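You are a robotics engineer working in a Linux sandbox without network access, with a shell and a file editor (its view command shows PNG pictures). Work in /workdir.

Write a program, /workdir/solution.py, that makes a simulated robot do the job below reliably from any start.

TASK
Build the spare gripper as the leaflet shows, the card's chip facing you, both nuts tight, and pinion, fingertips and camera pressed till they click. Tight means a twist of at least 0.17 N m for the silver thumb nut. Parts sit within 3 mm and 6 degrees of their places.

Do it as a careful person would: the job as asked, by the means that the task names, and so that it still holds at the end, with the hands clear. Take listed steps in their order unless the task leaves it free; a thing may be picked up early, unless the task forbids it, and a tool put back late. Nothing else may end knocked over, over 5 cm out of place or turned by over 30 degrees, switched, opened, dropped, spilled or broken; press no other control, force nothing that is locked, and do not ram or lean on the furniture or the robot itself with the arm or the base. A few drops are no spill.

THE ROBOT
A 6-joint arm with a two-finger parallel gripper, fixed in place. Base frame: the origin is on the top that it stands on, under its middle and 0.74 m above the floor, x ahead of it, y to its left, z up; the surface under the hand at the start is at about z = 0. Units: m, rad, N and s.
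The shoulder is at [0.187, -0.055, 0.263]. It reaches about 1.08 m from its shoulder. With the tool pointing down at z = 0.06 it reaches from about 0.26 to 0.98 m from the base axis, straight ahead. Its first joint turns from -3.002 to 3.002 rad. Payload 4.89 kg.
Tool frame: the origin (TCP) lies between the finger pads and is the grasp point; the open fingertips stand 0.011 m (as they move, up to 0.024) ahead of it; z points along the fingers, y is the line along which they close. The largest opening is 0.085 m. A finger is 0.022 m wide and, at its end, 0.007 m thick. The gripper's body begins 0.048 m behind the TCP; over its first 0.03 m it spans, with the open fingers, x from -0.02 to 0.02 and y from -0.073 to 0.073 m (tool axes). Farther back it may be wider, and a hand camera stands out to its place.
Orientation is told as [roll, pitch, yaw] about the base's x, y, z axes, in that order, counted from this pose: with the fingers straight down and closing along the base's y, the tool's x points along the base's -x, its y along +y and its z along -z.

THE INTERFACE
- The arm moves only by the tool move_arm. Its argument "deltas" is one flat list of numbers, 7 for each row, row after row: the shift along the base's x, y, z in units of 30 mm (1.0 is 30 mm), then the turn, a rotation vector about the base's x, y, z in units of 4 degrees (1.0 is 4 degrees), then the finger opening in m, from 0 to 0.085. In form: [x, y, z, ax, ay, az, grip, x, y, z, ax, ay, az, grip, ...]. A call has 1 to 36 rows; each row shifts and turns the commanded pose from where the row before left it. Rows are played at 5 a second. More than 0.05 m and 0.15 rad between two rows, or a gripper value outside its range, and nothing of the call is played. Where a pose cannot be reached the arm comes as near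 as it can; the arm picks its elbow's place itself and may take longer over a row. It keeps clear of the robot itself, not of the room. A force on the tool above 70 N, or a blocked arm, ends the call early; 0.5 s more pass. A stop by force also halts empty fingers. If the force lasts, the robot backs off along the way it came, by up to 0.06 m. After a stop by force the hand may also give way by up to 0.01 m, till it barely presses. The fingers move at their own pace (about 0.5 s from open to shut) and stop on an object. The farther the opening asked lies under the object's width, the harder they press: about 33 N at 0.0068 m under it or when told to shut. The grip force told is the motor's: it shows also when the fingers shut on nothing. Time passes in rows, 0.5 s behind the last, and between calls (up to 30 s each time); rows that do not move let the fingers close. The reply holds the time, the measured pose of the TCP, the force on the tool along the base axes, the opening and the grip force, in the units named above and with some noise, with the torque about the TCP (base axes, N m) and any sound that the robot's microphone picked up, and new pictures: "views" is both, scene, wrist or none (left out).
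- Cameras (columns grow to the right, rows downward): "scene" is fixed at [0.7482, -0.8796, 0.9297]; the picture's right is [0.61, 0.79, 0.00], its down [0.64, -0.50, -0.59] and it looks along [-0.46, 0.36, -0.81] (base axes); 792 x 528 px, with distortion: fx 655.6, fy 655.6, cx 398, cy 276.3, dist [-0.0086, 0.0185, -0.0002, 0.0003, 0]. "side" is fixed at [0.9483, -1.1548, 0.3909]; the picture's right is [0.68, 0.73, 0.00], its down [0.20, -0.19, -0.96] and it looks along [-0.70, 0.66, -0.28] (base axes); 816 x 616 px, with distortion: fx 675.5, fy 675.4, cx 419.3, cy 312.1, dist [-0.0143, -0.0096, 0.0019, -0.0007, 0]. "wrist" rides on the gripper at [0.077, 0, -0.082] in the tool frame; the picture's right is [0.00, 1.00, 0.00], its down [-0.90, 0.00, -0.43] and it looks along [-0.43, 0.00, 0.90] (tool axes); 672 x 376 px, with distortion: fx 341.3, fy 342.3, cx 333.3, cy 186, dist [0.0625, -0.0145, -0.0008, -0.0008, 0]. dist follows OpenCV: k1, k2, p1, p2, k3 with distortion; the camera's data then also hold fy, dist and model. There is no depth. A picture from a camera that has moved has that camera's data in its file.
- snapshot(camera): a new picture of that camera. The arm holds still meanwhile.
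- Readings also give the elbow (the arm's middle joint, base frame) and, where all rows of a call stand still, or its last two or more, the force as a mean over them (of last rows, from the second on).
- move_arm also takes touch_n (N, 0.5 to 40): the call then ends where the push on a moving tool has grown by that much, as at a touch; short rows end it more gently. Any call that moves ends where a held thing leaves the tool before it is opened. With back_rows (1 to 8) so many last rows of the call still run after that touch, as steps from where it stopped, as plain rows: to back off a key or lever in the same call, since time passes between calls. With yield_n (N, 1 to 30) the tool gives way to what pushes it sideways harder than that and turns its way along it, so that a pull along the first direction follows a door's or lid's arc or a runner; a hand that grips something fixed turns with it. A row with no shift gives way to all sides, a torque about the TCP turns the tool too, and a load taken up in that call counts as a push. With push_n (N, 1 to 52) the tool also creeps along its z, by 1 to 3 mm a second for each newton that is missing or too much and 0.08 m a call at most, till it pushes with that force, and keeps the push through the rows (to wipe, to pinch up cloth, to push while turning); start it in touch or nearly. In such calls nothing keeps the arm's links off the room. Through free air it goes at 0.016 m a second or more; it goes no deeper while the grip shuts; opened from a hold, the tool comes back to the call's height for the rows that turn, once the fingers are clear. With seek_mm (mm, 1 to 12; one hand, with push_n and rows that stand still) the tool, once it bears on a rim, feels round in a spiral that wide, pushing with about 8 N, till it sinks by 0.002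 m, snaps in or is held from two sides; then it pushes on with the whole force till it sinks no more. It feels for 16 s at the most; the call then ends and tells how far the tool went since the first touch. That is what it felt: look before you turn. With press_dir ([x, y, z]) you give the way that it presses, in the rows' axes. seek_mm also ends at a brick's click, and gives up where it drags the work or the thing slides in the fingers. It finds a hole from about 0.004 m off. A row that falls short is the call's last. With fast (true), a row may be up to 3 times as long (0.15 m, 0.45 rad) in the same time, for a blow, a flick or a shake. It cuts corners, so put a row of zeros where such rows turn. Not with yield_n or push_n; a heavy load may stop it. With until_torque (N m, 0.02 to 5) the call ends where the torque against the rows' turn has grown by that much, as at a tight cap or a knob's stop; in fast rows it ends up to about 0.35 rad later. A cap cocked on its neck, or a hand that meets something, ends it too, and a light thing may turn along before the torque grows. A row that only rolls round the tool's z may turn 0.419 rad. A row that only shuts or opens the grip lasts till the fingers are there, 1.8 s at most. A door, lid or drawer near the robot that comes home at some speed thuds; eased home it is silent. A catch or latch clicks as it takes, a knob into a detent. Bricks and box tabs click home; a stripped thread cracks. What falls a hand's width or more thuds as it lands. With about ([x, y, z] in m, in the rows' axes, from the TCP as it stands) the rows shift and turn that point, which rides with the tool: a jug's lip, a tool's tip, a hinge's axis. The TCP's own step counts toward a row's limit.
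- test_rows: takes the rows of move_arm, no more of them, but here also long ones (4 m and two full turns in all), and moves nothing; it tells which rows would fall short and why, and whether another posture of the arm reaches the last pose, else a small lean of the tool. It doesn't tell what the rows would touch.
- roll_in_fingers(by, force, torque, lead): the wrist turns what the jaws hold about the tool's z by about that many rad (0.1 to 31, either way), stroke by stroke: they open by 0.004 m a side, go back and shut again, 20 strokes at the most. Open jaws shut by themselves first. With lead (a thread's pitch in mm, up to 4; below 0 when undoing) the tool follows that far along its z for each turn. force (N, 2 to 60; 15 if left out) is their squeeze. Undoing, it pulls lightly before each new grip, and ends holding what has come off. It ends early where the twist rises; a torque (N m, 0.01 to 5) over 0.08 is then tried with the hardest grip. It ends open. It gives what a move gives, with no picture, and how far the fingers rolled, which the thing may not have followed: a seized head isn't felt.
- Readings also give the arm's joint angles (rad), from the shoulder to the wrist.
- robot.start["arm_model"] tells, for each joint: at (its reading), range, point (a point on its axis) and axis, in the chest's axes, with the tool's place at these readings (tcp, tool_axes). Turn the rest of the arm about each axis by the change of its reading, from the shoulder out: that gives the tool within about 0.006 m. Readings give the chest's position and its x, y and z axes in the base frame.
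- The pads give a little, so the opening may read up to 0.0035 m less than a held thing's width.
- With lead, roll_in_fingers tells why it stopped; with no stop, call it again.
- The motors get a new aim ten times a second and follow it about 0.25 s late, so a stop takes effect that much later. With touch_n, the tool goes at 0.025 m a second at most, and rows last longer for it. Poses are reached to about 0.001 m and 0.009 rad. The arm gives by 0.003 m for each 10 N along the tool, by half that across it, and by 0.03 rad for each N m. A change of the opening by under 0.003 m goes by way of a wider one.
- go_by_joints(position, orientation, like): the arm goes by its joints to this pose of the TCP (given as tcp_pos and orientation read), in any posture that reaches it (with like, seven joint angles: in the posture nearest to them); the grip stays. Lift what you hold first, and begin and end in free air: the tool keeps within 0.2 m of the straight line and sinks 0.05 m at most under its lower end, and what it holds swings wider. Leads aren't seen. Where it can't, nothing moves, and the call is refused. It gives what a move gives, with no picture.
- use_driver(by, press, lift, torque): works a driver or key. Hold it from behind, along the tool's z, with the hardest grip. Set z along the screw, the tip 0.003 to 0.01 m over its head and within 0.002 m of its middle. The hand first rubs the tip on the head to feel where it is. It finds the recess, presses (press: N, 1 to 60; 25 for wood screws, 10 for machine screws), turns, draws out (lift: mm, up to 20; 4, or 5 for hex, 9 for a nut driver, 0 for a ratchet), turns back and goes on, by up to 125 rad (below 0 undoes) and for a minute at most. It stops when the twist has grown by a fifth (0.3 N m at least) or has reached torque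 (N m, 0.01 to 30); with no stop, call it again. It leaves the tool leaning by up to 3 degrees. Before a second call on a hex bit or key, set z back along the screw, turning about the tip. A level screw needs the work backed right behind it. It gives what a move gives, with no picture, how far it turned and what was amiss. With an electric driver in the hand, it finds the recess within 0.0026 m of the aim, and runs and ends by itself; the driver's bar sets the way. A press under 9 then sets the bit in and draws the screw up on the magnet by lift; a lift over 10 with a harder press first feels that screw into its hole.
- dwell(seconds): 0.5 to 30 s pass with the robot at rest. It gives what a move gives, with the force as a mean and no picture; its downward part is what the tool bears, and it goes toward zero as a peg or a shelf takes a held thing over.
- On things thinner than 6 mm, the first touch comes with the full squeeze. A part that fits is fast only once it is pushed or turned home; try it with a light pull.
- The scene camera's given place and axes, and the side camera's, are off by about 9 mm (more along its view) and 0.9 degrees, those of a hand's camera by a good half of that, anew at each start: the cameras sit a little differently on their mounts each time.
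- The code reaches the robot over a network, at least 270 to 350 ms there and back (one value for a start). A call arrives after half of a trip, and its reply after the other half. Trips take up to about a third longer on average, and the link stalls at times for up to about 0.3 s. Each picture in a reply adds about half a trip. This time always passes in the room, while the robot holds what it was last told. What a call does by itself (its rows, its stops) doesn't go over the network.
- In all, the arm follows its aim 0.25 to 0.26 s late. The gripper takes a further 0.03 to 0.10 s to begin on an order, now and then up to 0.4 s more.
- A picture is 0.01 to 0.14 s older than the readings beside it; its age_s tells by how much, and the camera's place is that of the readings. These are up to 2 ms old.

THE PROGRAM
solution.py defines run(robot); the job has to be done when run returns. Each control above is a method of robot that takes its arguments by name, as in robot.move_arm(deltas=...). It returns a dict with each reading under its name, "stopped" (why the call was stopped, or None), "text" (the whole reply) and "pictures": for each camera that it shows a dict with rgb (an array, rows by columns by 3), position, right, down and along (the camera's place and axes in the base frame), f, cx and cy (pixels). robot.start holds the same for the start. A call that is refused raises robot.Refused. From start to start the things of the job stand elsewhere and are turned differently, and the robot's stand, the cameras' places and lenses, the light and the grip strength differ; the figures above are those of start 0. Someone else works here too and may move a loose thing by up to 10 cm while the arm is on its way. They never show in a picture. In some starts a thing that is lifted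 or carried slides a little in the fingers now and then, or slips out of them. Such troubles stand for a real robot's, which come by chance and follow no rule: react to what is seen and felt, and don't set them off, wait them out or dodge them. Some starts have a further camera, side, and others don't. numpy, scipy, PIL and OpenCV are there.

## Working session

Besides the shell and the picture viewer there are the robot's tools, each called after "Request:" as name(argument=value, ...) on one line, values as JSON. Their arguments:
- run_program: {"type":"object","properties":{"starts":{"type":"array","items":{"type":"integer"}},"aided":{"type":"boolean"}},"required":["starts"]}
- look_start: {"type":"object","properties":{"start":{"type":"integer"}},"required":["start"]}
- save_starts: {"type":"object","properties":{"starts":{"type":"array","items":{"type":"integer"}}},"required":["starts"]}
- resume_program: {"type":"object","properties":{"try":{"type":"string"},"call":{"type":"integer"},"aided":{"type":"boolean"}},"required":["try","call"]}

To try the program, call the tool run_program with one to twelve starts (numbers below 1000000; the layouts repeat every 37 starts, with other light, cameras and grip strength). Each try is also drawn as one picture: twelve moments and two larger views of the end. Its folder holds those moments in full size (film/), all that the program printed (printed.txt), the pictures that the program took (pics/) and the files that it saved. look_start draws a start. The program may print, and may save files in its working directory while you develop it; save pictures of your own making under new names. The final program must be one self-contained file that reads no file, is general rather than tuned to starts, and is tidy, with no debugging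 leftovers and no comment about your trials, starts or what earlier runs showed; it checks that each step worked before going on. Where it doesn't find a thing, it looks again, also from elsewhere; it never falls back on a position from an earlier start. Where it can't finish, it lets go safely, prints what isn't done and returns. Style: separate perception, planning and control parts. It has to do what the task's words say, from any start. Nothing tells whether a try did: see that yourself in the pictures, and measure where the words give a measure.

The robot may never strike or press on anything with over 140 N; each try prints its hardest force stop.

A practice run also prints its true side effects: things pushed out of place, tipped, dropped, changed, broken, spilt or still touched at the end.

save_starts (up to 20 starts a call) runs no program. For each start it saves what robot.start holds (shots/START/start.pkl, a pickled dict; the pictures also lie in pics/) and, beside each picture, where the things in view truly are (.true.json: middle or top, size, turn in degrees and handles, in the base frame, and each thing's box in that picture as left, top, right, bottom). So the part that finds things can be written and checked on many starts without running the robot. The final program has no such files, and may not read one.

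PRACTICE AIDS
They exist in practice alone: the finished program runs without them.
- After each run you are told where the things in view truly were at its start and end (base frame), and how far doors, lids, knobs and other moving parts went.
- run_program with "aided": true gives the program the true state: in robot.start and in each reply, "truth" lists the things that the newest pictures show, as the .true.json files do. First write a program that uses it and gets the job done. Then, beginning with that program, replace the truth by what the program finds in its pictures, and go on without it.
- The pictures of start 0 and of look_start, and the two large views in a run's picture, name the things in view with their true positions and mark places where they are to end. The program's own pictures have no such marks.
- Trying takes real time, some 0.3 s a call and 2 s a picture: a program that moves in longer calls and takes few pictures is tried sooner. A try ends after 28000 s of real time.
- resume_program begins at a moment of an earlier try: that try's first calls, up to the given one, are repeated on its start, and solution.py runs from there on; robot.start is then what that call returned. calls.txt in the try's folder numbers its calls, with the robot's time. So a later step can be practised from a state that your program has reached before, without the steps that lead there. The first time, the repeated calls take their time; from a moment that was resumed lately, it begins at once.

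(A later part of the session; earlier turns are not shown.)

```bash
cd /workdir; cat src/40_perception.py
```

```text
# ======================================================================================
# Perception: things are found by their colours and edges, then fitted to the edges
# ======================================================================================

# The logarithms of red over green and of blue over green, counted from the bench's colour.
HUES = {"red": (1.16, -0.11), "orange": (0.75, -1.0), "brass": (0.3, -1.1), "wood": (0.3, -0.6),
        "green": (-0.65, -0.58), "teal": (-0.96, -0.03), "blue": (-0.38, 0.65)}
DIRECTIONS = 8
FIXED = 1e-7

# How far a fit may shift a thing along its pivot's axes, and turn it about them.
ON_A_SURFACE = (0.02, 0.02, FIXED, FIXED, FIXED, 0.3)
ANYHOW = (0.01, 0.01, 0.01, 0.3, 0.3, 0.3)
IN_A_SLOT = (1 * MM, 1 * MM, FIXED, 0.1, 0.01, 0.03)
ON_ITS_SEAT = (0.3 * MM, 0.3 * MM, 2 * MM, 0.01, 0.01, 0.02)
ON_ITS_RUNNER = (0.3 * MM, 5 * MM, 0.1 * MM, 0.003, 0.003, 0.005)
HELD_FAST = (0.3 * MM, 0.3 * MM, 0.3 * MM, 0.003, 0.003, 0.005)
BETWEEN_THE_PADS = (1 * MM, 0.3 * MM, 2 * MM, 0.005, 0.05, 0.005)
CAMERA_PLAY = (0.006, 0.006, 0.006, 0.01, 0.01, 0.01)


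class View:
    """A picture, its camera, and what rides in front of that camera."""

    def __init__(self, picture, riders=(), correction=np.eye(4)):
        self.told = np.eye(4)
        axes = np.array([picture["right"], picture["down"], picture["along"]], float).T
        self.told[:3, :3] = Rotation.from_matrix(axes).as_matrix()
        self.told[:3, 3] = picture["position"]
        self.camera = self.told @ correction
        self.focal = np.array([picture["f"], picture.get("fy", picture["f"])], float)
        self.centre = np.array([picture["cx"], picture["cy"]], float)
        self.distortion = np.array(picture.get("dist", np.zeros(5)), float)
        self.image = cv2.GaussianBlur(np.asarray(picture["rgb"], np.float32), (0, 0), 0.6)
        self.size = np.array(self.image.shape[1::-1])
        self.riders = list(riders)
        self.masks = {}

    @property
    def eye(self):
        return self.camera[:3, 3]

    def pixels_of(self, points, camera=None):
        local = apply(inverse(self.camera if camera is None else camera), points)
        depth = np.maximum(local[..., 2], 1e-3)
        x, y = local[..., 0] / depth, local[..., 1] / depth
        k1, k2, p1, p2, k3 = self.distortion
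        square = np.minimum(x * x + y * y, 2.0)
        radial = 1 + square * (k1 + square * (k2 + square * k3))
        bent = [x * radial + 2 * p1 * x * y + p2 * (square + 2 * x * x),
                y * radial + 2 * p2 * x * y + p1 * (square + 2 * y * y)]
        return np.stack(bent, -1) * self.focal + self.centre

    def points_at(self, pixels, height):
        """Where the pixels' rays meet a level plane."""
        matrix = np.array([[self.focal[0], 0, self.centre[0]], [0, self.focal[1], self.centre[1]], [0, 0, 1]])
        flat = cv2.undistortPoints(np.array(pixels, float).reshape(-1, 1, 2), matrix, self.distortion)[:, 0]
        rays = np.c_[flat, np.ones(len(flat))] @ self.camera[:3, :3].T
        return self.eye + rays * ((height - self.eye[2]) / np.minimum(rays[:, 2], -0.05))[:, None]

    def holds(self, pixels, border=4):
        return ((pixels > border) & (pixels < self.size - 1 - border)).all(-1)

    def read(self, chart, pixels):
        spots = np.clip(np.rint(pixels).astype(int), 0, self.size - 1)
        return chart[spots[..., 1], spots[..., 0]]

    def scale_at(self, point):
        """Pixels for each metre."""
        return self.focal[0] / max((point - self.eye) @ self.camera[:3, 2], 0.05)

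    def silhouette(self, things):
        mask = np.zeros(self.image.shape[:2], np.uint8)
        for thing in things:
            for solid in thing.kind.shape.solids:
                corners = apply(thing.frame, solid.corners)
                corners = corners[(corners - self.eye) @ self.camera[:3, 2] > 0.02]
                if len(corners) > 2:
                    outline = cv2.convexHull(np.rint(self.pixels_of(corners)).astype(np.int32))
                    cv2.fillConvexPoly(mask, outline, 1)
        return mask > 0

    @cached_property
    def gradients(self):
        return np.stack([cv2.Sobel(self.image, -1, *order, scale=1 / 8) for order in ((1, 0), (0, 1))], -1)

    @cached_property
    def steepness(self):
        return np.sqrt((self.gradients ** 2).sum((2, 3)) / 3)

    @cached_property
    def grain(self):
        return max(0.7, float(np.percentile(self.steepness, 30)))

    @cached_property
    def edge_charts(self):
        """For each direction, how much of an edge across that direction lies at or beside each pixel."""
        rise = self.steepness - 0.8 * cv2.GaussianBlur(self.steepness, (0, 0), 2.0) - self.grain
        strength = np.maximum(rise, 0) / (abs(rise) + self.grain)
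        charts = []
        for angle in np.arange(DIRECTIONS) * np.pi / DIRECTIONS:
            across = self.gradients @ np.float32([np.cos(angle), np.sin(angle)])
            share = (across ** 2).mean(2) / (self.steepness ** 2 + 1e-6)
            charts.append(cv2.dilate(strength * share ** 4, np.ones((3, 3), np.uint8)))
        return np.stack(charts)

    def edginess(self, pixels, normals):
        """From 0 to 1: how much of an edge across each normal lies at or beside each pixel."""
        spots = np.clip(np.rint(pixels).astype(int), 0, self.size - 1)
        return self.edge_charts[direction_of(normals), spots[..., 1], spots[..., 0]]

    @cached_property
    def smooth(self):
        return cv2.blur(self.steepness, (7, 7)) < 2.5 * self.grain

    @cached_property
    def tints(self):
        """For each pixel: red over green, blue over green and brightness, counted from the bench's."""
        plain = self.image[self.smooth]
        bench = np.median(plain[plain[:, 1] > 0.6 * np.percentile(plain[:, 1], 80)], axis=0)
        ratio = np.log((self.image + 3) / (bench + 3))
        return np.stack([ratio[..., 0] - ratio[..., 1], ratio[..., 2] - ratio[..., 1], ratio.mean(2)], -1)

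    def coloured(self, colour):
        if colour not in self.masks:
            self.masks[colour] = self._coloured(colour)
        return self.masks[colour]

    def _coloured(self, colour):
        hue, brightness = self.tints[..., :2], self.tints[..., 2]
        if colour in HUES:
            a, b = np.array(HUES[colour]) / np.dot(HUES[colour], HUES[colour])
            along = hue @ (a, b)
            return (along > 0.45) & (abs(hue @ (-b, a)) < 0.35 * along)
        grey = norm(hue) < 0.3
        if colour == "paper":
            warmth = cv2.blur(hue[..., 0] - hue[..., 1], (3, 3))
            return grey & (((warmth > 0.07) & (brightness > -0.2)) | (brightness > 0.35))
        return grey & {"dark": brightness < -0.4, "silver": brightness > -1.3, "white": brightness > 0.0}[colour]

    @cached_property
    def bench(self):
        """The pixels within the outline of the bench's top."""
        plain = self.smooth & (norm(self.tints[..., :2]) < 0.07) & (abs(self.tints[..., 2]) < 0.45)
        plain = cv2.morphologyEx(plain.astype(np.uint8), cv2.MORPH_OPEN, np.ones((9, 9), np.uint8))
        mask = np.zeros_like(plain)
        if plain.any():
            cv2.fillConvexPoly(mask, cv2.convexHull(cv2.findNonZero(plain)), 1)
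        return mask > 0


def grown(mask, pixels):
    size = 2 * int(pixels) + 1
    return cv2.dilate(mask.astype(np.uint8), np.ones((size, size), np.uint8)) > 0


def visible_edges(view, thing, others=()):
    """The thing's edges that the view should show: points in its frame, their pixels, and normals there."""
    shape = thing.kind.shape
    eye = apply(inverse(thing.frame), view.eye)
    points, tangents = shape.edges(eye)
    placed = apply(thing.frame, points)
    pixels = view.pixels_of(placed)
    along = view.pixels_of(apply(thing.frame, points + tangents * MM)) - pixels
    seen = view.holds(pixels) & (norm(along) > 0.25 * MM * view.scale_at(thing.middle))
    seen[seen] = ~shape.hides(points[seen], eye)
    sight = unit(thing.middle - view.eye)
    for other in list(others) + view.riders if seen.any() else ():
        toward = other.middle - view.eye
        if norm(toward - toward @ sight * sight) < other.kind.shape.radius + shape.radius:
            local = inverse(other.frame)
            margin = 1.0 * MM if other in view.riders else -0.15 * MM
            seen[seen] = ~other.kind.shape.hides(apply(local, placed[seen]), apply(local, view.eye), margin)
    return points[seen], pixels[seen], unit(along[seen] @ ((0, 1), (-1, 0)))


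def nearest_edges(view, pixels, normals, reach):
    """How far along each normal the picture has its nearest clear edge, and how much that edge counts."""
    steps = np.arange(-reach - 1, reach + 1.01, 0.5)
    profiles = 0
    for aside in (-1, 0, 1):
        line = (pixels + aside * normals @ ((0, 1), (-1, 0)))[:, None] + steps[:, None] * normals[:, None]
        profiles = profiles + cv2.remap(view.image, line.astype(np.float32), None, cv2.INTER_CUBIC,
                                        borderMode=cv2.BORDER_REPLICATE) / 3
    slopes = norm(profiles[:, 2:] - profiles[:, :-2]) / np.sqrt(3)
    before, here, after, steps = slopes[:, :-2], slopes[:, 1:-1], slopes[:, 2:], steps[2:-2]
    peaks = (here >= before) & (here > after) & (here > max(2.0, 1.5 * view.grain))
    merits = peaks * np.sqrt(here) * np.exp(-0.5 * (steps / (0.6 * reach)) ** 2)
    best = np.arange(len(pixels)), merits.argmax(1)
    bend = np.minimum(before[best] - 2 * here[best] + after[best], -1e-6)
    offsets = steps[best[1]] + 0.5 * np.clip(0.5 * (before[best] - after[best]) / bend, -0.5, 0.5)
    return offsets, peaks[best] * here[best] / (here[best] + 5)


def common_shift(view, pixels, normals, reach):
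    """Like nearest_edges, for edges that may all be far off by the same shift."""
    steps = np.arange(-reach, reach + 1)
    shifts = np.stack(np.meshgrid(steps, steps), -1).reshape(-1, 2)
    few = slice(None, None, 1 + len(pixels) // 250)
    marks = view.edginess(pixels[few] + shifts[:, None], normals[few]).mean(1)
    best = shifts[np.argmax(marks * (1 - 0.15 * norm(shifts) / reach))]
    return normals @ best, np.ones(len(pixels))


def edge_equations(view, thing, others, pivot, reach):
    """How far the thing's edges lie from the picture's, and how that goes with its pose and the camera's."""
    points, pixels, normals = visible_edges(view, thing, others)
    if len(points) < 8:
        return np.zeros((0, 12)), np.zeros(0), np.zeros(0)
    offsets, weights = (nearest_edges if reach < 10 else common_shift)(view, pixels, normals, reach)
    placed = apply(thing.frame, points)
    changes = [pose(change[:3], change[3:]) for change in np.eye(6) * 1e-5]
    moved = [view.pixels_of(apply(pivot @ change @ inverse(pivot), placed)) for change in changes]
    moved += [view.pixels_of(placed, view.camera @ change) for change in changes]
    return ((np.array(moved) - pixels) * normals).sum(2).T / 1e-5, offsets, weights


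def fit(thing, views, others=(), freedom=ON_A_SURFACE, pivot=None, reaches=(4, 3, 2, 1.5), camera_freedom=None):
    """The thing moved onto the views' edges, as far as it is free to shift and turn along the pivot's axes.

    With camera_freedom, the place of the views' camera on its mount is corrected as well.
    """
    stiffness = (0.4 / np.r_[freedom, camera_freedom or (FIXED,) * 6]) ** 2
    pivot = pose(thing.middle) if pivot is None else pivot
    others = thing.apart_from(others)
    total = np.zeros(12)
    for reach in reaches if views else ():
        equations = [edge_equations(view, thing, others, pivot, reach) for view in views]
        slopes, offsets, weights = map(np.concatenate, zip(*equations))
        step = np.zeros(12)
        for spread in reach * np.array([1, 0.5, 0.3, 0.2, 0.2, 0.2]):
            trust = weights ** 2 / (1 + ((offsets - slopes @ step) / spread) ** 2)
            step = np.linalg.solve(slopes.T @ (slopes * trust[:, None]) + np.diag(stiffness),
                                   slopes.T @ (trust * offsets) - stiffness * total)
        total += step
        moved = pivot @ pose(step[:3], step[3:6])
        thing, pivot = thing.at(moved @ inverse(pivot) @ thing.frame), moved
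        for view in views if camera_freedom else ():
            view.camera = view.camera @ pose(step[6:9], step[9:])
    return thing


def colour_share(view, kind, pixels, normals):
    """The share of these edge pixels beside which the view has the kind's colour."""
    beside = pixels + np.array([-2, 0, 2])[:, None, None] * normals
    return view.read(view.coloured(kind.colour), beside).any(0).sum() / max(1, len(pixels))


def edge_marks(view, thing, others):
    """From 0 to 1 for each edge point that the view should show: how well it bears out that edge and the colour."""
    others = thing.apart_from(others)
    points, pixels, normals = visible_edges(view, thing, others)
    if len(points) < min(30, 0.15 * len(thing.kind.shape.edge_points)):
        return np.zeros(0)
    offsets, weights = nearest_edges(view, pixels, normals, 3.0)
    near = np.exp(-0.5 * (offsets / max(0.8, 0.45 * MM * view.scale_at(thing.middle))) ** 2)
    aligned = view.edginess(pixels, normals) > 0.1
    return near * aligned * (weights > 0) * min(1.0, colour_share(view, thing.kind, pixels, normals) / 0.6)


def support(thing, views, others=(), unseen=0.0):
    """The mean mark of the thing's edges, or the given value if the views can't show it."""
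    marks = np.concatenate([edge_marks(view, thing, others) for view in views] + [[]])
    return float(marks.mean()) if len(marks) else unseen


def likeliest(guesses, views, others=()):
    """Of several poses of one thing, the one that accounts for the most edges and claims the fewest in vain."""
    return max(guesses, key=lambda guess: sum((edge_marks(view, guess, others) - 0.4).sum() for view in views))


def refit(part, views, others):
    """A loose part, fitted as freely as it can move where it is: flat on the bench, or leaning in a slot."""
    if part.kind not in SLOTS or slant_of(part.frame) > 20 * DEG:
        return fit(part, views, others)
    frames = [part.frame @ pose(turn=(lean * DEG, 0, 0)) for lean in (0, -5, 5)]
    return likeliest([fit(part.at(frame), views, others, IN_A_SLOT, frame) for frame in frames], views, others)


def direction_of(vectors):
    """The number of the edge chart for edges across these directions in a picture."""
    return np.rint(np.arctan2(vectors[..., 1], vectors[..., 0]) * DIRECTIONS / np.pi).astype(int) % DIRECTIONS


@lru_cache(maxsize=None)
def sketch(shape, toward):
    """A few of the edges that are seen from a rough direction: their points, and points a step along them."""
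    eye = shape.middle + 0.3 * unit(np.array(toward, float))
    points, tangents = shape.edges(eye)
    order = np.random.default_rng(0).permutation(len(points))[:300]
    order = order[norm(np.cross(tangents[order], unit(eye - points[order]))) > 0.3]
    order = order[~shape.hides(points[order], eye)][:80]
    return np.stack([points[order], points[order] + tangents[order] * MM])


@dataclass
class Zone:
    """A round patch of the bench."""
    middle: np.ndarray
    radius: float

    def holds(self, points):
        return norm(points[..., :2] - self.middle[:2]) < self.radius


def suggestions(view, kind, rest, zone, free, count):
    """Poses with the given rest, in the zone and at free pixels, where the view has the kind's colour and edges."""
    shape = kind.shape
    main = max((solid for solid in shape.solids if solid.colour == kind.colour),
               key=lambda solid: np.ptp(solid.corners[:, :2], axis=0).prod())
    anchor = apply(rest, main.corners.mean(0))
    centred = shifted(rest, -anchor)
    scale = view.scale_at(view.points_at(view.centre, anchor[2])[0])
    seeds = free & grown(view.coloured(kind.colour), (8 if kind is CARD else 3) * MM * scale)
    if kind.colour in ("silver", "white"):
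        seeds &= grown(view.steepness > 5 * view.grain, 7 * MM * scale)
    seeds = np.argwhere(seeds[::2, ::2])[:, ::-1] * 2
    seeds = seeds[zone.holds(view.points_at(seeds, anchor[2]))] if len(seeds) else seeds
    period = kind.period if abs(rest[2, 2]) > 0.99 else 2 * np.pi
    turn = min(12 * DEG, 3.0 / (scale * norm(apply(centred, shape.corners)[:, :2]).max()))
    yaws = np.linspace(0, period, int(period / turn) + 1, endpoint=False)
    turned = [upright(0, 0, 0, yaw) @ centred for yaw in yaws]
    border = 200
    charts = np.pad(view.edge_charts * grown(view.bench, 15), ((0, 0), (border, border), (border, border)))
    strides = np.array([1, charts.shape[2]])
    tiles = (seeds // 56) @ (1, 1000)
    found = []
    for tile in np.unique(tiles):
        spots = seeds[tiles == tile]
        middle = spots.mean(0)
        place = view.points_at(middle, anchor[2])[0]
        for yaw, frame in zip(yaws, turned):
            toward = np.rint(5 * unit(view.eye - place) @ frame[:3, :3]).astype(int)
            pixels, further = view.pixels_of(apply(frame, sketch(shape, tuple(toward))) + place)
            offsets = np.clip(np.rint(pixels - middle).astype(int), -border, border) @ strides
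            offsets += direction_of((further - pixels) @ ((0, 1), (-1, 0))) * charts[0].size
            marks = charts.take(((spots + border) @ strides)[:, None] + offsets).mean(1)
            found += [(marks[i], spots[i], yaw) for i in np.argsort(-marks)[:3 if period else 60]]
    chosen = []
    for mark, spot, yaw in sorted(found, key=lambda entry: -entry[0]):
        if mark < 0.1 or len(chosen) == count:
            break
        if all(norm(spot - other) > 8 * MM * scale or abs(wrap(yaw - other_yaw, period or 1)) > 0.5
               for other, other_yaw in chosen):
            chosen.append((spot, yaw))
    return [Thing(kind, upright(*view.points_at(spot, anchor[2])[0], yaw) @ centred) for spot, yaw in chosen]


def overlap(first, second):
    """Whether two things would take up the same room."""
    if norm(first.middle - second.middle) > first.kind.shape.radius + second.kind.shape.radius:
        return False
    for one, other in ((first, second), (second, first)):
        shape = one.kind.shape
        probes = np.vstack([shape.edge_points] + [solid.corners.mean(0) for solid in shape.solids])
        if other.distance(apply(one.frame, probes)).min() < -2 * MM:
            return True
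    return False


def detect(kind, views, known, zone, count=1, rests=(np.eye(4),), least=0.5):
    """Up to so many things of a kind that lie on the bench, clear of the known ones; the surest first."""
    rated = []
    for view in views:
        free = view.bench & ~view.silhouette(list(known) + view.riders)
        for guess in (guess for rest in rests for guess in suggestions(view, kind, rest, zone, free, 2 * count + 2)):
            if any(norm(guess.middle - thing.middle) < 3 * MM and norm(turn_between(guess.frame, thing.frame)) < 0.2
                   for _, thing in rated):
                continue
            thing = fit(guess, [view], known, reaches=(4, 2))
            if support(thing, [view], known) > 0.7 * least:
                thing = fit(thing, views, known, reaches=(3, 2, 1.5))
                rated.append((support(thing, views, known), thing))
    left = [thing for mark, thing in sorted(rated, key=lambda entry: -entry[0])
            if mark > least and not any(overlap(thing, other) for other in known if other.kind is not LEAFLET)]
    found = []
    while left and len(found) < count:
        found.append(likeliest([thing for thing in left if overlap(thing, left[0])], views, known))
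        left = [thing for thing in left[1:] if not overlap(thing, found[-1])]
    return found


def find_leaflet(views, housing):
    """A list of the leaflet, found by the line along which a large pale sheet meets the bench; or of none."""
    rim = []
    for view in views:
        outlines = cv2.findContours(view.coloured("paper").astype(np.uint8), cv2.RETR_EXTERNAL, cv2.CHAIN_APPROX_NONE)[0]
        for outline in outlines:
            pixels = outline[:, 0][view.holds(outline[:, 0])]
            if cv2.contourArea(cv2.convexHull(outline)) > 8000 and len(pixels):
                rim.append(view.points_at(pixels[::2], 0.0)[:, :2])
    if not rim:
        return []
    rim = np.vstack(rim) - housing.frame[:2, 3]
    best = (0, None)
    for yaw in yaw_of(housing.frame) + np.arange(-60, 60, 0.5) * DEG:
        ahead, along = (rim @ upright(0, 0, 0, yaw)[:2, :2]).T
        counts, bounds = np.histogram(ahead, np.arange(-0.6, -0.05, 2 * MM))
        counts = counts[1:] + counts[:-1]
        front = np.flatnonzero(counts > 0.6 * counts.max())[-1:]
        if len(front) and counts[front[0]] > best[0]:
            edge = bounds[front[0] + 1]
            ends = np.percentile(along[abs(ahead - edge) < 2 * MM], (1, 99))
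            best = (counts[front[0]], upright(*housing.frame[:3, 3], yaw) @ pose((edge, ends.mean(), 0)))
    return [fit(Thing(LEAFLET, best[1]), views, reaches=(6, 4, 3))] if best[0] > 60 else []


def filled_holder(holder, views, known):
    """The holder, the right way round, with the card and the bracket that stand in it."""
    ways = []
    for yaw in (0, np.pi):
        turned = fit(holder.at(holder.frame @ upright(0, 0, 0, yaw)), views, known)
        ways.append([turned] + [refit(in_slot(turned, kind), views, known + [turned]) for kind in SLOTS])
    return max(ways, key=lambda way: sum(support(thing, views, known + way) for thing in way))


def chip_is_opposite(card, views, others=()):
    """Whether the card's chip is on the other side than its pose has it. None if no view shows a face of it."""
    votes = 0.0
    for view in views:
        eye = apply(inverse(card.frame), view.eye)
        greenness = []
        for heights in ((20, 23, 26), (35, 38, 41)):
            points = apply(card.frame, np.array(list(itertools.product((-4, -2, 0, 2, 4), (0,), heights))) * MM)
            pixels = view.pixels_of(points)
            seen = view.holds(pixels)
            for other in card.apart_from(others) + view.riders:
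                local = inverse(other.frame)
                seen &= ~other.kind.shape.hides(apply(local, points), apply(local, view.eye), MM)
            if seen.sum() > 4:
                greenness.append(np.median(view.read(view.tints, pixels[seen])[:, :2] @ HUES["green"]))
        frontal = unit(eye - CARD.shape.middle)[1]
        if len(greenness) == 2 and abs(frontal) > 0.3:
            votes += frontal if greenness[0] < 0.5 * greenness[1] else -frontal
    return votes > 0 if votes else None


def find_on_seat(goal, depth, views, others):
    """A part on its pin or in its socket, however far down it has gone."""
    guesses = [goal.at(raised(goal.frame, lift)) for lift in np.arange(0, depth + 4 * MM, 4 * MM)]
    return likeliest([fit(guess, views, others, ON_ITS_SEAT) for guess in guesses], views, others)


def slid_guesses(part, view, pivot, count):
    """The slides and swings about the pivot, in the plane of the pads, at which the view has the part's edges."""
    toward = np.rint(5 * unit(view.eye - part.middle) @ part.frame[:3, :3]).astype(int)
    points = apply(inverse(pivot) @ part.frame, sketch(part.kind.shape, tuple(toward)))
    slides = np.array(list(itertools.product(np.arange(-8, 8.1, 0.8), (0,), np.arange(-6, 18.1, 1.0)))) * MM
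    swings = np.arange(-20, 21, 2) * DEG
    marks = []
    for swing in swings:
        pixels, further = view.pixels_of(apply(pivot, apply(pose(turn=(0, swing, 0)), points)[:, None] + slides[:, None]))
        marks.append(view.edginess(pixels, (further - pixels) @ ((0, 1), (-1, 0))).mean(1))
    chosen = []
    for index in np.argsort(-np.ravel(marks))[:400]:
        moved = pose(slides[index % len(slides)], (0, swings[index // len(slides)], 0))
        if all(norm(apply(moved - other, points[0])).max() > 3 * MM for other in chosen):
            chosen.append(moved)
    return [pivot @ moved for moved in chosen[:count]]


def find_slid(part, view, pivot):
    """A held part, if it has clearly slid or swung about the pivot between the pads. Else None."""
    stayed = fit(part, [view], freedom=HELD_FAST, pivot=pivot, reaches=(3, 2, 1.5))
    slid = likeliest([fit(part.at(moved @ inverse(pivot) @ part.frame), [view], (), BETWEEN_THE_PADS, moved, (3, 2, 1.5))
                      for moved in [pivot] + slid_guesses(part, view, pivot, 8)], [view])
    way = norm(view.pixels_of(slid.corners) - view.pixels_of(part.corners)).max()
    mark = support(slid, [view])
    gain = mark - support(stayed, [view])
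    shares = [colour_share(view, part.kind, *visible_edges(view, thing)[1:]) for thing in (stayed, slid)]
    if shares[1] < shares[0] - 0.12:
        return None
    has_swung = part.kind.shape.high[2] > 0.04 and norm((slid.frame - part.frame)[:2, 3]) > 1.5 * MM and gain > 0.06
    return slid if (mark > 0.5 and way > 6.5 and gain > 0.15) or (mark > 0.7 and has_swung) else None
```

```bash
cd /workdir; cat src/50_planning.py
```

```text
# ======================================================================================
# Planning: the leaflet's steps, and what is known of the bench
# ======================================================================================

@dataclass(eq=False)
class Step:
    name: str
    kind: Kind
    place: tuple  # x, y, z (mm) and yaw (degrees) in the housing's frame
    depth: float  # how far (mm) the part goes down its pin or into its socket
    fixing: str = "sits"
    reach: float = 1.0  # how near (mm) to the part's foot the fingertips may go there
    side: str = None  # the rack that the part slides with


STEPS = [
    Step("motor", MOTOR, (0, 0, 34, 0), 10, reach=11),
    Step("pinion", PINION, (0, 0, 63.5, 0), 7.5, "clicks"),
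    Step("left spacer", SPACER, (0, -30, 62, 0), 31),
    Step("right spacer", SPACER, (0, 30, 62, 0), 31),
    Step("back roller", ROLLER, (-32, -35, 62, 0), 10),
    Step("front roller", ROLLER, (32, 35, 62, 0), 10),
    Step("left end stop", STOP, (0, -87, 62, 0), 10),
    Step("right end stop", STOP, (0, 87, 62, 0), 10),
    Step("left rack", RACK, (5.5, -9.7, 62, 90), 12, side="left"),
    Step("right rack", RACK, (-5.5, 9.7, 62, -90), 12, side="right"),
    Step("cover", COVER, (0, 0, 74, 90), 19),
    Step("left nut", NUT, (0, -30, 82, 0), 11, "screws", reach=4),
    Step("right nut", NUT, (0, 30, 82, 0), 11, "screws", reach=4),
    Step("bracket", BRACKET, (56.2, 0, 34, 90), 18),
    Step("card", CARD, (-54, 0, 34, 90), 15, reach=29),
    Step("left finger", FINGER, (0, -61.6, 77, 90), 16, side="left"),
    Step("right finger", FINGER, (0, 61.6, 77, -90), 16, side="right"),
    Step("left fingertip", TIP, (0, -54.65, 136, 90), 14, "clicks", side="left"),
    Step("right fingertip", TIP, (0, 54.65, 136, 90), 14, "clicks", side="right"),
    Step("camera", CAMERA, (56.2, 0, 97, 90), 10, "clicks"),
]
THREAD_LENGTH = 6 * MM  # a nut that is set on its stud stands this far above its seat
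THREAD_PITCH_MM = 1.0
NUT_TORQUE = 0.25


@dataclass
class World:
    housing: Thing = None
    done: list = field(default_factory=list)  # the names of the finished steps
    slides: dict = field(default_factory=lambda: {"left": 0.0, "right": 0.0})  # each rack's way from its place
    loose: list = field(default_factory=list)
    leaflets: list = field(default_factory=list)

    def goal(self, step):
        """The step's part in its place, with its rack as it stands now."""
        x, y, z = np.array(step.place[:3]) * MM
        local = upright(x, y + self.slides.get(step.side, 0.0), z, step.place[3] * DEG)
        return Thing(step.kind, self.housing.frame @ local)

    def mounted(self, side=None):
        return [self.goal(step) for step in STEPS if step.name in self.done and side in (None, step.side)]

    @property
    def scenery(self):
        return [Thing(BASE_PLATE, np.eye(4))] + self.leaflets

    @property
    def things(self):
        return ([self.housing] if self.housing else []) + self.mounted() + self.loose + self.scenery

    @property
    def ceiling(self):
        """A level well over all that stands on the bench, the leaflet aside."""
        return 0.02 + max([HOUSING.shape.high[2]] + [thing.corners[:, 2].max() for thing in self.mounted() + self.loose])

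    def free_spot(self):
        """The roomiest place on the bench in front of the housing."""
        grid = itertools.product(np.arange(0.0, 0.17, 0.02), np.arange(-0.24, 0.25, 0.02), (0.01,))
        spots = apply(self.housing.frame, list(grid))
        room = np.min([thing.distance(spots) for thing in self.things], axis=0)
        return spots[np.argmax(np.minimum(room, 0.09) - 0.1 * abs(norm(spots[:, :2]) - 0.62)), :2]


# ======================================================================================
# Planning: poses that keep hand and arm clear
# ======================================================================================

HEADROOM = 0.012  # how far the hand and its load keep from what they pass
CARRY_LEVEL = 0.035  # parts are carried low, so that they don't fall far if they slip


class ArmModel:
    """The arm's joints, from the model that the robot gives."""

    GIRTHS = (0.095, 0.07, 0.06)  # the room that the forearm and the two wrist links need round their middle lines
    REARMOST = -0.105  # the least x of those lines: the robot stands with its back to a wall

    def __init__(self, start):
        model = start["arm_model"]
        real = [i for i, axis in enumerate(model["axis"]) if any(axis)]
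        self.rest = np.array(model["at"])[real]
        self.limits = np.array(model["range"])[real] + (0.1, -0.1)
        self.limits[2, 0] += 0.11  # the elbow stays bent
        self.points = np.array(model["point"])[real] + start["chest position"]
        self.axes = unit(np.array(model["axis"])[real])
        self.tool = pose(np.add(model["tcp"], start["chest position"]))
        self.tool[:3, :3] = Rotation.from_matrix(np.array(model["tool_axes"]).T).as_matrix()

    def joints_at(self, angles):
        """Points on the joints' axes, those axes, and the tool's pose."""
        moved, points, axes = np.eye(4), [], []
        for point, axis, change in zip(self.points, self.axes, angles - self.rest):
            points.append(apply(moved, point))
            axes.append(moved[:3, :3] @ axis)
            turn = pose(turn=axis * change)
            moved = moved @ shifted(turn, point - apply(turn, point))
        return np.array(points), np.array(axes), moved @ self.tool

    def angles_for(self, tool):
        """The joint angles for a tool pose, in the posture of the start and whatever their limits; or None."""
        bearings = [np.arctan2(*(frame[:2, 3] - self.points[0, :2])[::-1]) for frame in (self.tool, tool)]
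        angles = self.rest.copy()
        angles[0] += wrap(bearings[1] - bearings[0])
        angles[-1] += wrap(bearings[1] - bearings[0] - yaw_of(tool) + yaw_of(self.tool))
        for _ in range(20):
            points, axes, reached = self.joints_at(angles)
            error = np.r_[tool[:3, 3] - reached[:3, 3], turn_between(reached, tool)]
            if norm(error) < 1e-3:
                return np.r_[angles[:-1], wrap(angles[-1])]
            step = np.linalg.lstsq(np.c_[np.cross(axes, reached[:3, 3] - points), axes].T, error, rcond=None)[0]
            angles += step / max(1.0, abs(step).max() / 0.4)
        return None

    def solve(self, tool, things=()):
        """The joint angles for a tool pose. None if it is out of reach, or the arm would be too near the things."""
        angles = self.angles_for(tool)
        if angles is None or ((angles < self.limits[:, 0]) | (angles > self.limits[:, 1])).any():
            return None
        joints = self.joints_at(angles)[0][2:]
        spine = np.vstack([np.linspace(start, end, 20) for start, end in zip(joints, joints[1:])])
        girths = np.repeat(self.GIRTHS, 20)
        for thing in things:
            shape = thing.kind.shape
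            if norm(spine - thing.middle).min() < shape.radius + girths.max():
                gaps = cdist(spine, apply(thing.frame, shape.surface_points)).min(1) - girths
                if gaps.min() < 0 or thing.distance(spine).min() < girths.min():
                    return None
        return angles if spine[:, 2].min() > girths.min() and spine[:, 0].min() > self.REARMOST else None

    def spin(self, start, end):
        """The turn about the vertical that takes the hand from one pose to another within the wrist's range."""
        direct = wrap(yaw_of(end) - yaw_of(start))
        before, after = self.angles_for(start), self.angles_for(end)
        if before is None or after is None or abs(direct) + norm(end[:2, 3] - start[:2, 3]) < 0.05:
            return direct
        change = after - before
        return direct + 2 * np.pi * round((change[0] - change[-1] - direct) / (2 * np.pi))


def hand_at(tool, opening):
    return [Thing(jaws_at(round(opening / MM)), tool), Thing(PALM, tool)]


def lowest(things):
    return min(thing.corners[:, 2].min() for thing in things)


def room_between(movers, things, enough):
    """The smallest gap between two groups of things, as far as it is under what is enough."""
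    least = enough
    for pair in itertools.product(movers, things):
        if norm(pair[0].middle - pair[1].middle) > pair[0].kind.shape.radius + pair[1].kind.shape.radius + least:
            continue
        for one, other in (pair, pair[::-1]):
            shape = other.kind.shape
            points = apply(inverse(other.frame) @ one.frame, one.kind.shape.surface_points)
            near = ((points > shape.low - least) & (points < shape.high + least)).all(1)
            if near.any():
                least = min(least, float(shape.distance(points[near]).min()))
    return least


def lift_over(movers, things, margin):
    """How far one group of things must rise till nothing of another is over it, or within the margin of it."""
    lift = 0.0
    for mover, thing in itertools.product(movers, things):
        if norm((mover.middle - thing.middle)[:2]) < mover.kind.shape.radius + thing.kind.shape.radius + margin:
            for one, other, up in ((mover, thing, 1), (thing, mover, -1)):
                points = apply(inverse(other.frame) @ one.frame, one.kind.shape.sparse_points)
                lift = max(lift, other.kind.shape.way_out(points, up * other.frame[2, :3], margin))
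    return lift


def overhead(tool, movers, level, things=()):
    """The pose above the tool's at which the movers that ride with it are over a level, and well over the things."""
    return raised(tool, max(level - lowest(movers), lift_over(movers, things, HEADROOM)))


def blend(start, end, share, spin=0.0):
    """A pose on the straight way between two, turning by spin about the vertical."""
    rest = turn_between(start, upright(0, 0, 0, -spin) @ end)
    frame = upright(0, 0, 0, share * spin) @ pose(turn=share * rest) @ start
    frame[:3, 3] = start[:3, 3] + share * (end[:3, 3] - start[:3, 3])
    return frame


def course(stops, longest, softly=True):
    """The poses of a move through the stops, with short steps at its ends."""
    marks = np.cumsum([0] + [max(norm(end[:3, 3] - start[:3, 3]), 0.3 * norm(turn_between(start, end)), 1e-7)
                             for start, end in zip(stops, stops[1:])])
    poses, done = [], 0.0
    while done < marks[-1]:
        done += min(longest, 0.35 * done + 1.5 * MM, 0.5 * (marks[-1] - done) + (0.4 if softly else 4) * MM)
        place = np.interp(done, marks, np.arange(len(marks)))
        leg = min(int(place), len(stops) - 2)
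        poses.append(blend(stops[leg], stops[leg + 1], place - leg))
    return poses


def crossing(model, world, start, end, above):
    """The poses by which the hand goes from over one pose to over another. above(tool) tells how high it must be."""
    spin = model.spin(start, end)
    turn = abs(spin) + norm(turn_between(start, upright(0, 0, 0, -spin) @ end))
    shares = np.linspace(0, 1, 2 + int((norm(end[:2, 3] - start[:2, 3]) + 0.1 * turn) / HEADROOM))
    tools = [above(shifted(tool, (0, 0, -tool[2, 3]))) for share in shares for tool in [blend(start, end, share, spin)]]
    for i, tool in enumerate(tools):
        higher = (raised(tool, lift) for lift in np.arange(0, 0.2, 0.02))
        tools[i] = next((other for other in higher if model.solve(other, world.scenery) is not None), tool)
    needed = np.array([tool[2, 3] for tool in tools])
    needed[[0, -1]] = np.maximum(needed[[0, -1]], (start[2, 3], end[2, 3]))
    heights = (needed - 1.5 * HEADROOM * abs(np.subtract.outer(range(len(tools)), range(len(tools))))).max(1)
    heights = np.minimum(np.maximum.accumulate(heights), np.maximum.accumulate(heights[::-1])[::-1])
    return [raised(tool, height - tool[2, 3]) for tool, height in zip(tools, heights)]


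def viewpoints(model, mount, target, distance, angles, things):
    """Free tool poses, with the given yaws and leans, at which the wrist camera looks at a point."""
    for yaw, lean in angles:
        tool = tool_pose((0, 0, 0), yaw, lean)
        for further in (0.0, 0.04, 0.08):
            placed = shifted(tool, target - apply(tool @ mount, (0, 0, distance + further)))
            hand = hand_at(placed, WIDE_OPEN)
            if lowest(hand) > 0.03 and room_between(hand, things, 0.02) > 0.015:
                if model.solve(placed, things) is not None:
                    yield placed
                    break


# ======================================================================================
# Planning: grips, and ways to take a part from where it lies to where it should be
# ======================================================================================

WIDE_OPEN = 0.085
PAD_HALF_WIDTH = 11 * MM
PAD_ENGAGED = 19 * MM  # no more of the pads' length is used
MOST_LEAN = 61 * DEG
SET_DOWN_DROP = 6 * MM  # a part that is turned over may be let go this far above the bench
FIRM, BARE = 3 * MM, 0.7 * MM  # how far within the pads' rims a part should be, and must be


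@dataclass(eq=False)
class Grip:
    kind: Kind
    width: float
    tool: np.ndarray  # in the part's frame
    contact: np.ndarray  # the middle of what the pads touch, in the part's frame
    merit: float = 0.0

    def part_at(self, tool):
        return Thing(self.kind, tool @ inverse(self.tool))

    def pivot_at(self, tool):
        """The contact, with the tool's axes."""
        return tool @ pose(apply(inverse(self.tool), self.contact))

    def as_seen(self, tool, part):
        """The grip with the part seen so: the pads leave it free only to slide and swing in their plane."""
        planned, seen = inverse(self.tool), inverse(tool) @ part.frame
        frame = pose(turn=turn_between(planned, seen) * (0, 1, 0)) @ planned
        frame = shifted(frame, (apply(seen, self.contact) - apply(frame, self.contact)) * (1, 0, 1))
        return replace(self, tool=inverse(frame))

    def turned_round(self):
        half = upright(0, 0, 0, np.pi)
        return replace(self, tool=half @ self.tool, contact=apply(half, self.contact))


@dataclass(eq=False)
class Pinch:
    """Two opposite sides of a part that the pads can hold (in mm and degrees)."""
    kind: Kind
    width: float
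    breadth: float  # 0 for a round side
    heights: tuple
    yaw: float = 0  # the pads close along the part's y, turned by this
    middle: tuple = (0, 0)
    on_a_shoulder: bool = False  # the part is wider below these sides
    merit: float = 0.0

    @cached_property
    def patch(self):
        """Points midway between the two sides."""
        across = np.linspace(-0.5, 0.5, 1 + 2 * round(self.breadth / 2)) * self.breadth
        grid = itertools.product(across, (0,), np.linspace(*self.heights, 24))
        return apply(upright(*self.middle, 0, self.yaw * DEG), list(grid)) * MM

    def attitudes(self):
        """The tool's axes, in the part's frame, for pads that come from all round."""
        flips = (0, 180) if self.kind.period > np.pi else (0,)
        leans = range(-70, 71, 10) if self.on_a_shoulder else range(-180, 180, 10)
        return [tool_pose((0, 0, 0), (self.yaw + flip) * DEG, lean * DEG) for flip in flips for lean in leans]

    def grips(self, attitude, floors, least_hold):
        """Grips with these axes whose fingertips stay above the floors (planes in the part's frame)."""
        axes, middle, width = attitude[:3, :3], self.patch.mean(0), self.width * MM
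        across, _, along = ((self.patch - middle) @ axes).T
        floors = np.array(floors + [(0, 0, 1, -(self.heights[0] + 1) * MM)] * self.on_a_shoulder)
        rim = np.array(list(itertools.product((-PAD_HALF_WIDTH, PAD_HALF_WIDTH), (-1, 1), (0,))))
        rim[:, 1] *= width / 2 + 10 * MM
        for aside in np.array([0, -3, 3, -6, 6, -10, 10, -15, 15]) * MM:
            inside = PAD_HALF_WIDTH - abs(across - aside)
            if inside.max() < least_hold:
                continue
            heights = (middle + (rim + (aside, 0, 0)) @ axes.T) @ floors[:, :3].T + floors[:, 3]
            deepest = min(along[inside > 0].min() + PAD_ENGAGED, (heights / -(floors[:, :3] @ axes[:, 2])).min())
            for tip in deepest - np.array([0, 3.5, 8]) * MM:
                holds = np.minimum(inside, tip - along)
                if holds.max() >= least_hold:
                    tool = shifted(attitude, middle + axes @ (aside, 0, tip - fingertip_lead(width)))
                    merit = self.merit + (holds.max() - 0.3 * abs(aside) - 0.4 * (deepest - tip)) / (10 * MM)
                    yield Grip(self.kind, width, tool, self.patch[holds > 0].mean(0), merit)


PINCHES = [
    Pinch(MOTOR, 24.6, 0, (0, 27.5)),
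    Pinch(PINION, 23.5, 0, (0, 8.9)),
    Pinch(SPACER, 13.7, 0, (0, 11.4)),
    Pinch(ROLLER, 15.6, 0, (0, 8.3)),
    Pinch(STOP, 13.85, 0, (0, 13.2)),
    Pinch(RACK, 11.6, 11.3, (14.6, 30.6), 90, (-56.9, 5.5), on_a_shoulder=True),
    Pinch(RACK, 34.4, 19.85, (0, 14.6), 0, (-57, -0.2), merit=-0.4),
    Pinch(RACK, 9.65, 30, (0, 9.6), 0, (-8, -12.6), merit=-0.6),
    Pinch(COVER, 55.7, 60, (0, 7.7)),
    Pinch(NUT, 23.9, 0, (6.6, 16.8)),
    Pinch(BRACKET, 17, 27.5, (59.2, 63.4)),
    Pinch(BRACKET, 27.5, 17, (59.2, 63.4), 90, merit=-0.3),
    Pinch(CARD, 35.8, 1.6, (0, 45.7), 90),
    Pinch(FINGER, 19.5, 16, (35, 59.35), 0, (5, 0)),
    Pinch(FINGER, 7.6, 13.4, (59.35, 72.6), 90, (6.95, 0), on_a_shoulder=True, merit=-0.1),
    Pinch(TIP, 15.7, 21.9, (0, 23.15), 90),
    Pinch(TIP, 21.9, 15.7, (0, 23.15), merit=-0.1),
    Pinch(CAMERA, 23.1, 38.8, (0, 28.1)),
    Pinch(CAMERA, 38.8, 23.1, (9, 28.1), 90, merit=-0.3),
]


def symmetries(kind, round_step=15 * DEG):
    """The turns that leave a thing as it was."""
    turns = [upright(0, 0, 0, yaw) for yaw in np.arange(0, 2 * np.pi - 0.01, kind.period or round_step)]
    over = pose((0, 0, kind.shape.high[2]), (np.pi, 0, 0))
    return turns + [turn @ over for turn in turns if kind.reversible]


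@dataclass(eq=False)
class Site:
    """Where a part lies or is to be put: the poses that count as the same, and how low the fingertips may go."""
    part: Thing
    frames: np.ndarray
    floor: float
    step: Step = None  # the step whose place this is

    def frames_for(self, attitude):
        """The poses at which a tool with these axes in the part's frame comes from above and closes level."""
        tools = self.frames @ attitude
        rolls = np.where(-tools[:, 2, 2] > np.cos(MOST_LEAN), abs(tools[:, 2, 1]), 1.0)
        return list(self.frames[rolls < min(rolls.min() + 0.02, 0.45)])

    def floor_in(self, frame):
        return frame[2] - (0, 0, 0, self.floor)


def site_of(part):
    thickness = np.ptp(part.corners[:, 2])
    floor = max(0.0, lowest([part])) + min(MM, 0.1 * thickness)
    return Site(part, part.frame @ np.array(symmetries(part.kind)), floor)


def targets(world, step):
    """Where a part for the step may be put: its place, else a free spot, as nearly upright as can be."""
    kind, goal = step.kind, world.goal(step)
    yield Site(goal, goal.frame @ np.array(symmetries(kind)), goal.frame[2, 3] + step.reach * MM, step)
    for rest in sorted(kind.rests, key=slant_of)[0 if kind.stands else 1:]:
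        centred = shifted(rest, (0, 0, SET_DOWN_DROP) - apply(rest, kind.shape.middle) * (1, 1, 0))
        spot = world.free_spot()
        frames = np.array([upright(*spot, 0, yaw) @ centred @ turn
                           for yaw in np.arange(0, 360, 30) * DEG for turn in symmetries(kind, np.pi)])
        yield Site(Thing(kind, frames[0]), frames, 2 * MM)


@dataclass(eq=False)
class Stance:
    """The hand at a part, before it closes or after it has opened."""
    site: Site
    part: Thing
    grip: Grip
    opening: float
    merit: float

    @property
    def tool(self):
        return self.part.frame @ self.grip.tool


PICK_GAPS, PUT_GAPS = (6 * MM, 3.5 * MM), (2.5 * MM,)
BEST_STANCE = 0.5


def reachable(model, world, site, grip):
    """The site's poses at which the arm can come down with this grip, each with a merit for the wrist's slack."""
    things, ceiling = world.things, world.ceiling
    for frame in site.frames_for(grip.tool):
        tool = frame @ grip.tool
        angles = model.solve(tool, things)
        high = overhead(tool, hand_at(tool, grip.width), ceiling)
        if angles is not None and model.solve(high, world.scenery) is not None:
            yield frame, -0.02 * angles[-1] ** 2


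def stances(world, site, frames, grip, gaps):
    """The ways to put the hand round the part at these poses without touching anything, the best first."""
    others = site.part.apart_from(world.things)
    enough = gaps[0] + 2 * MM
    found = []
    for (frame, slack), gap in itertools.product(frames, gaps):
        tool, opening = frame @ grip.tool, grip.width + 2 * gap
        jaws, palm = hand_at(tool, opening)
        if lowest([jaws]) < -0.2 * MM or lowest([palm]) < 5 * MM:
            continue
        room = room_between([jaws, palm], others, min(enough, gap + 2 * MM))
        if room > 0.3 * MM and lift_over([jaws, palm], others, 0.0) == 0:
            merit = BEST_STANCE * np.sqrt(room / enough) + slack
            found.append(Stance(site, site.part.at(frame), grip, opening, merit))
    return sorted(found, key=lambda stance: -stance.merit)


def best_first(entries):
    """Yields results by merit. An entry is (merit, result), or (highest merit, function giving more entries)."""
    queue, order = [], itertools.count()
    while True:
        for merit, item in entries:
            heapq.heappush(queue, (-merit, next(order), item))
        if not queue:
            return
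        item = heapq.heappop(queue)[2]
        entries = item() if callable(item) else ()
        if not callable(item):
            yield item


def transfers(model, world, parts, target, least_hold):
    """Stances for picking up one of the parts so that it can be put at the target, the best first."""
    def with_grip(source, picks, puts, grip, merit):
        if room_between(hand_at(grip.tool, grip.width + 3 * MM), [Thing(grip.kind, np.eye(4))], MM) < 0.3 * MM:
            return []
        return [(merit + put.merit + pick.merit, pick) for put in stances(world, target, puts, grip, PUT_GAPS)[:1]
                for pick in stances(world, source, picks, grip, PICK_GAPS)[:4]]

    def with_attitude(source, grips, cost):
        picks = list(reachable(model, world, source, grips[0]))
        puts = list(reachable(model, world, target, grips[0])) if picks else []
        if not puts:
            return []
        best = 2 * BEST_STANCE + sum(max(slack for _, slack in frames) for frames in (picks, puts))
        return [(grip.merit - cost + best, partial(with_grip, source, picks, puts, grip, grip.merit - cost))
                for grip in grips[:10]]

    entries = []
    for source, pinch in itertools.product(map(site_of, parts), PINCHES):
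        for attitude in pinch.attitudes() if pinch.kind is source.part.kind else ():
            ends = [(site, frame) for site in (source, target) for frame in site.frames_for(attitude)[:1]]
            floors = [site.floor_in(frame) for site, frame in ends]
            grips = list(pinch.grips(attitude, floors, least_hold)) if len(ends) == 2 else []
            if grips:
                grips.sort(key=lambda grip: -grip.merit)
                leans = np.array([lean_of(frame @ attitude) for _, frame in ends])
                cost = (leans + leans ** 2).sum()
                entries.append((grips[0].merit - cost + 2 * BEST_STANCE, partial(with_attitude, source, grips, cost)))
    return best_first(entries)


def picks_for(model, world, step):
    """Stances for picking up a part for the step: straight for its place if that can be, else for a free spot."""
    parts = [thing for thing in world.loose if thing.kind is step.kind]
    for least_hold in (FIRM, BARE) if step.kind.stands else (BARE,):
        for target in targets(world, step):
            yield from transfers(model, world, parts, target, least_hold)


def puts_for(model, world, sites, grip):
    """Stances for putting a held part down at the first of the sites that allows it."""
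    for site in sites:
        yield from stances(world, site, list(reachable(model, world, site, grip)), grip, PUT_GAPS)[:4]
```

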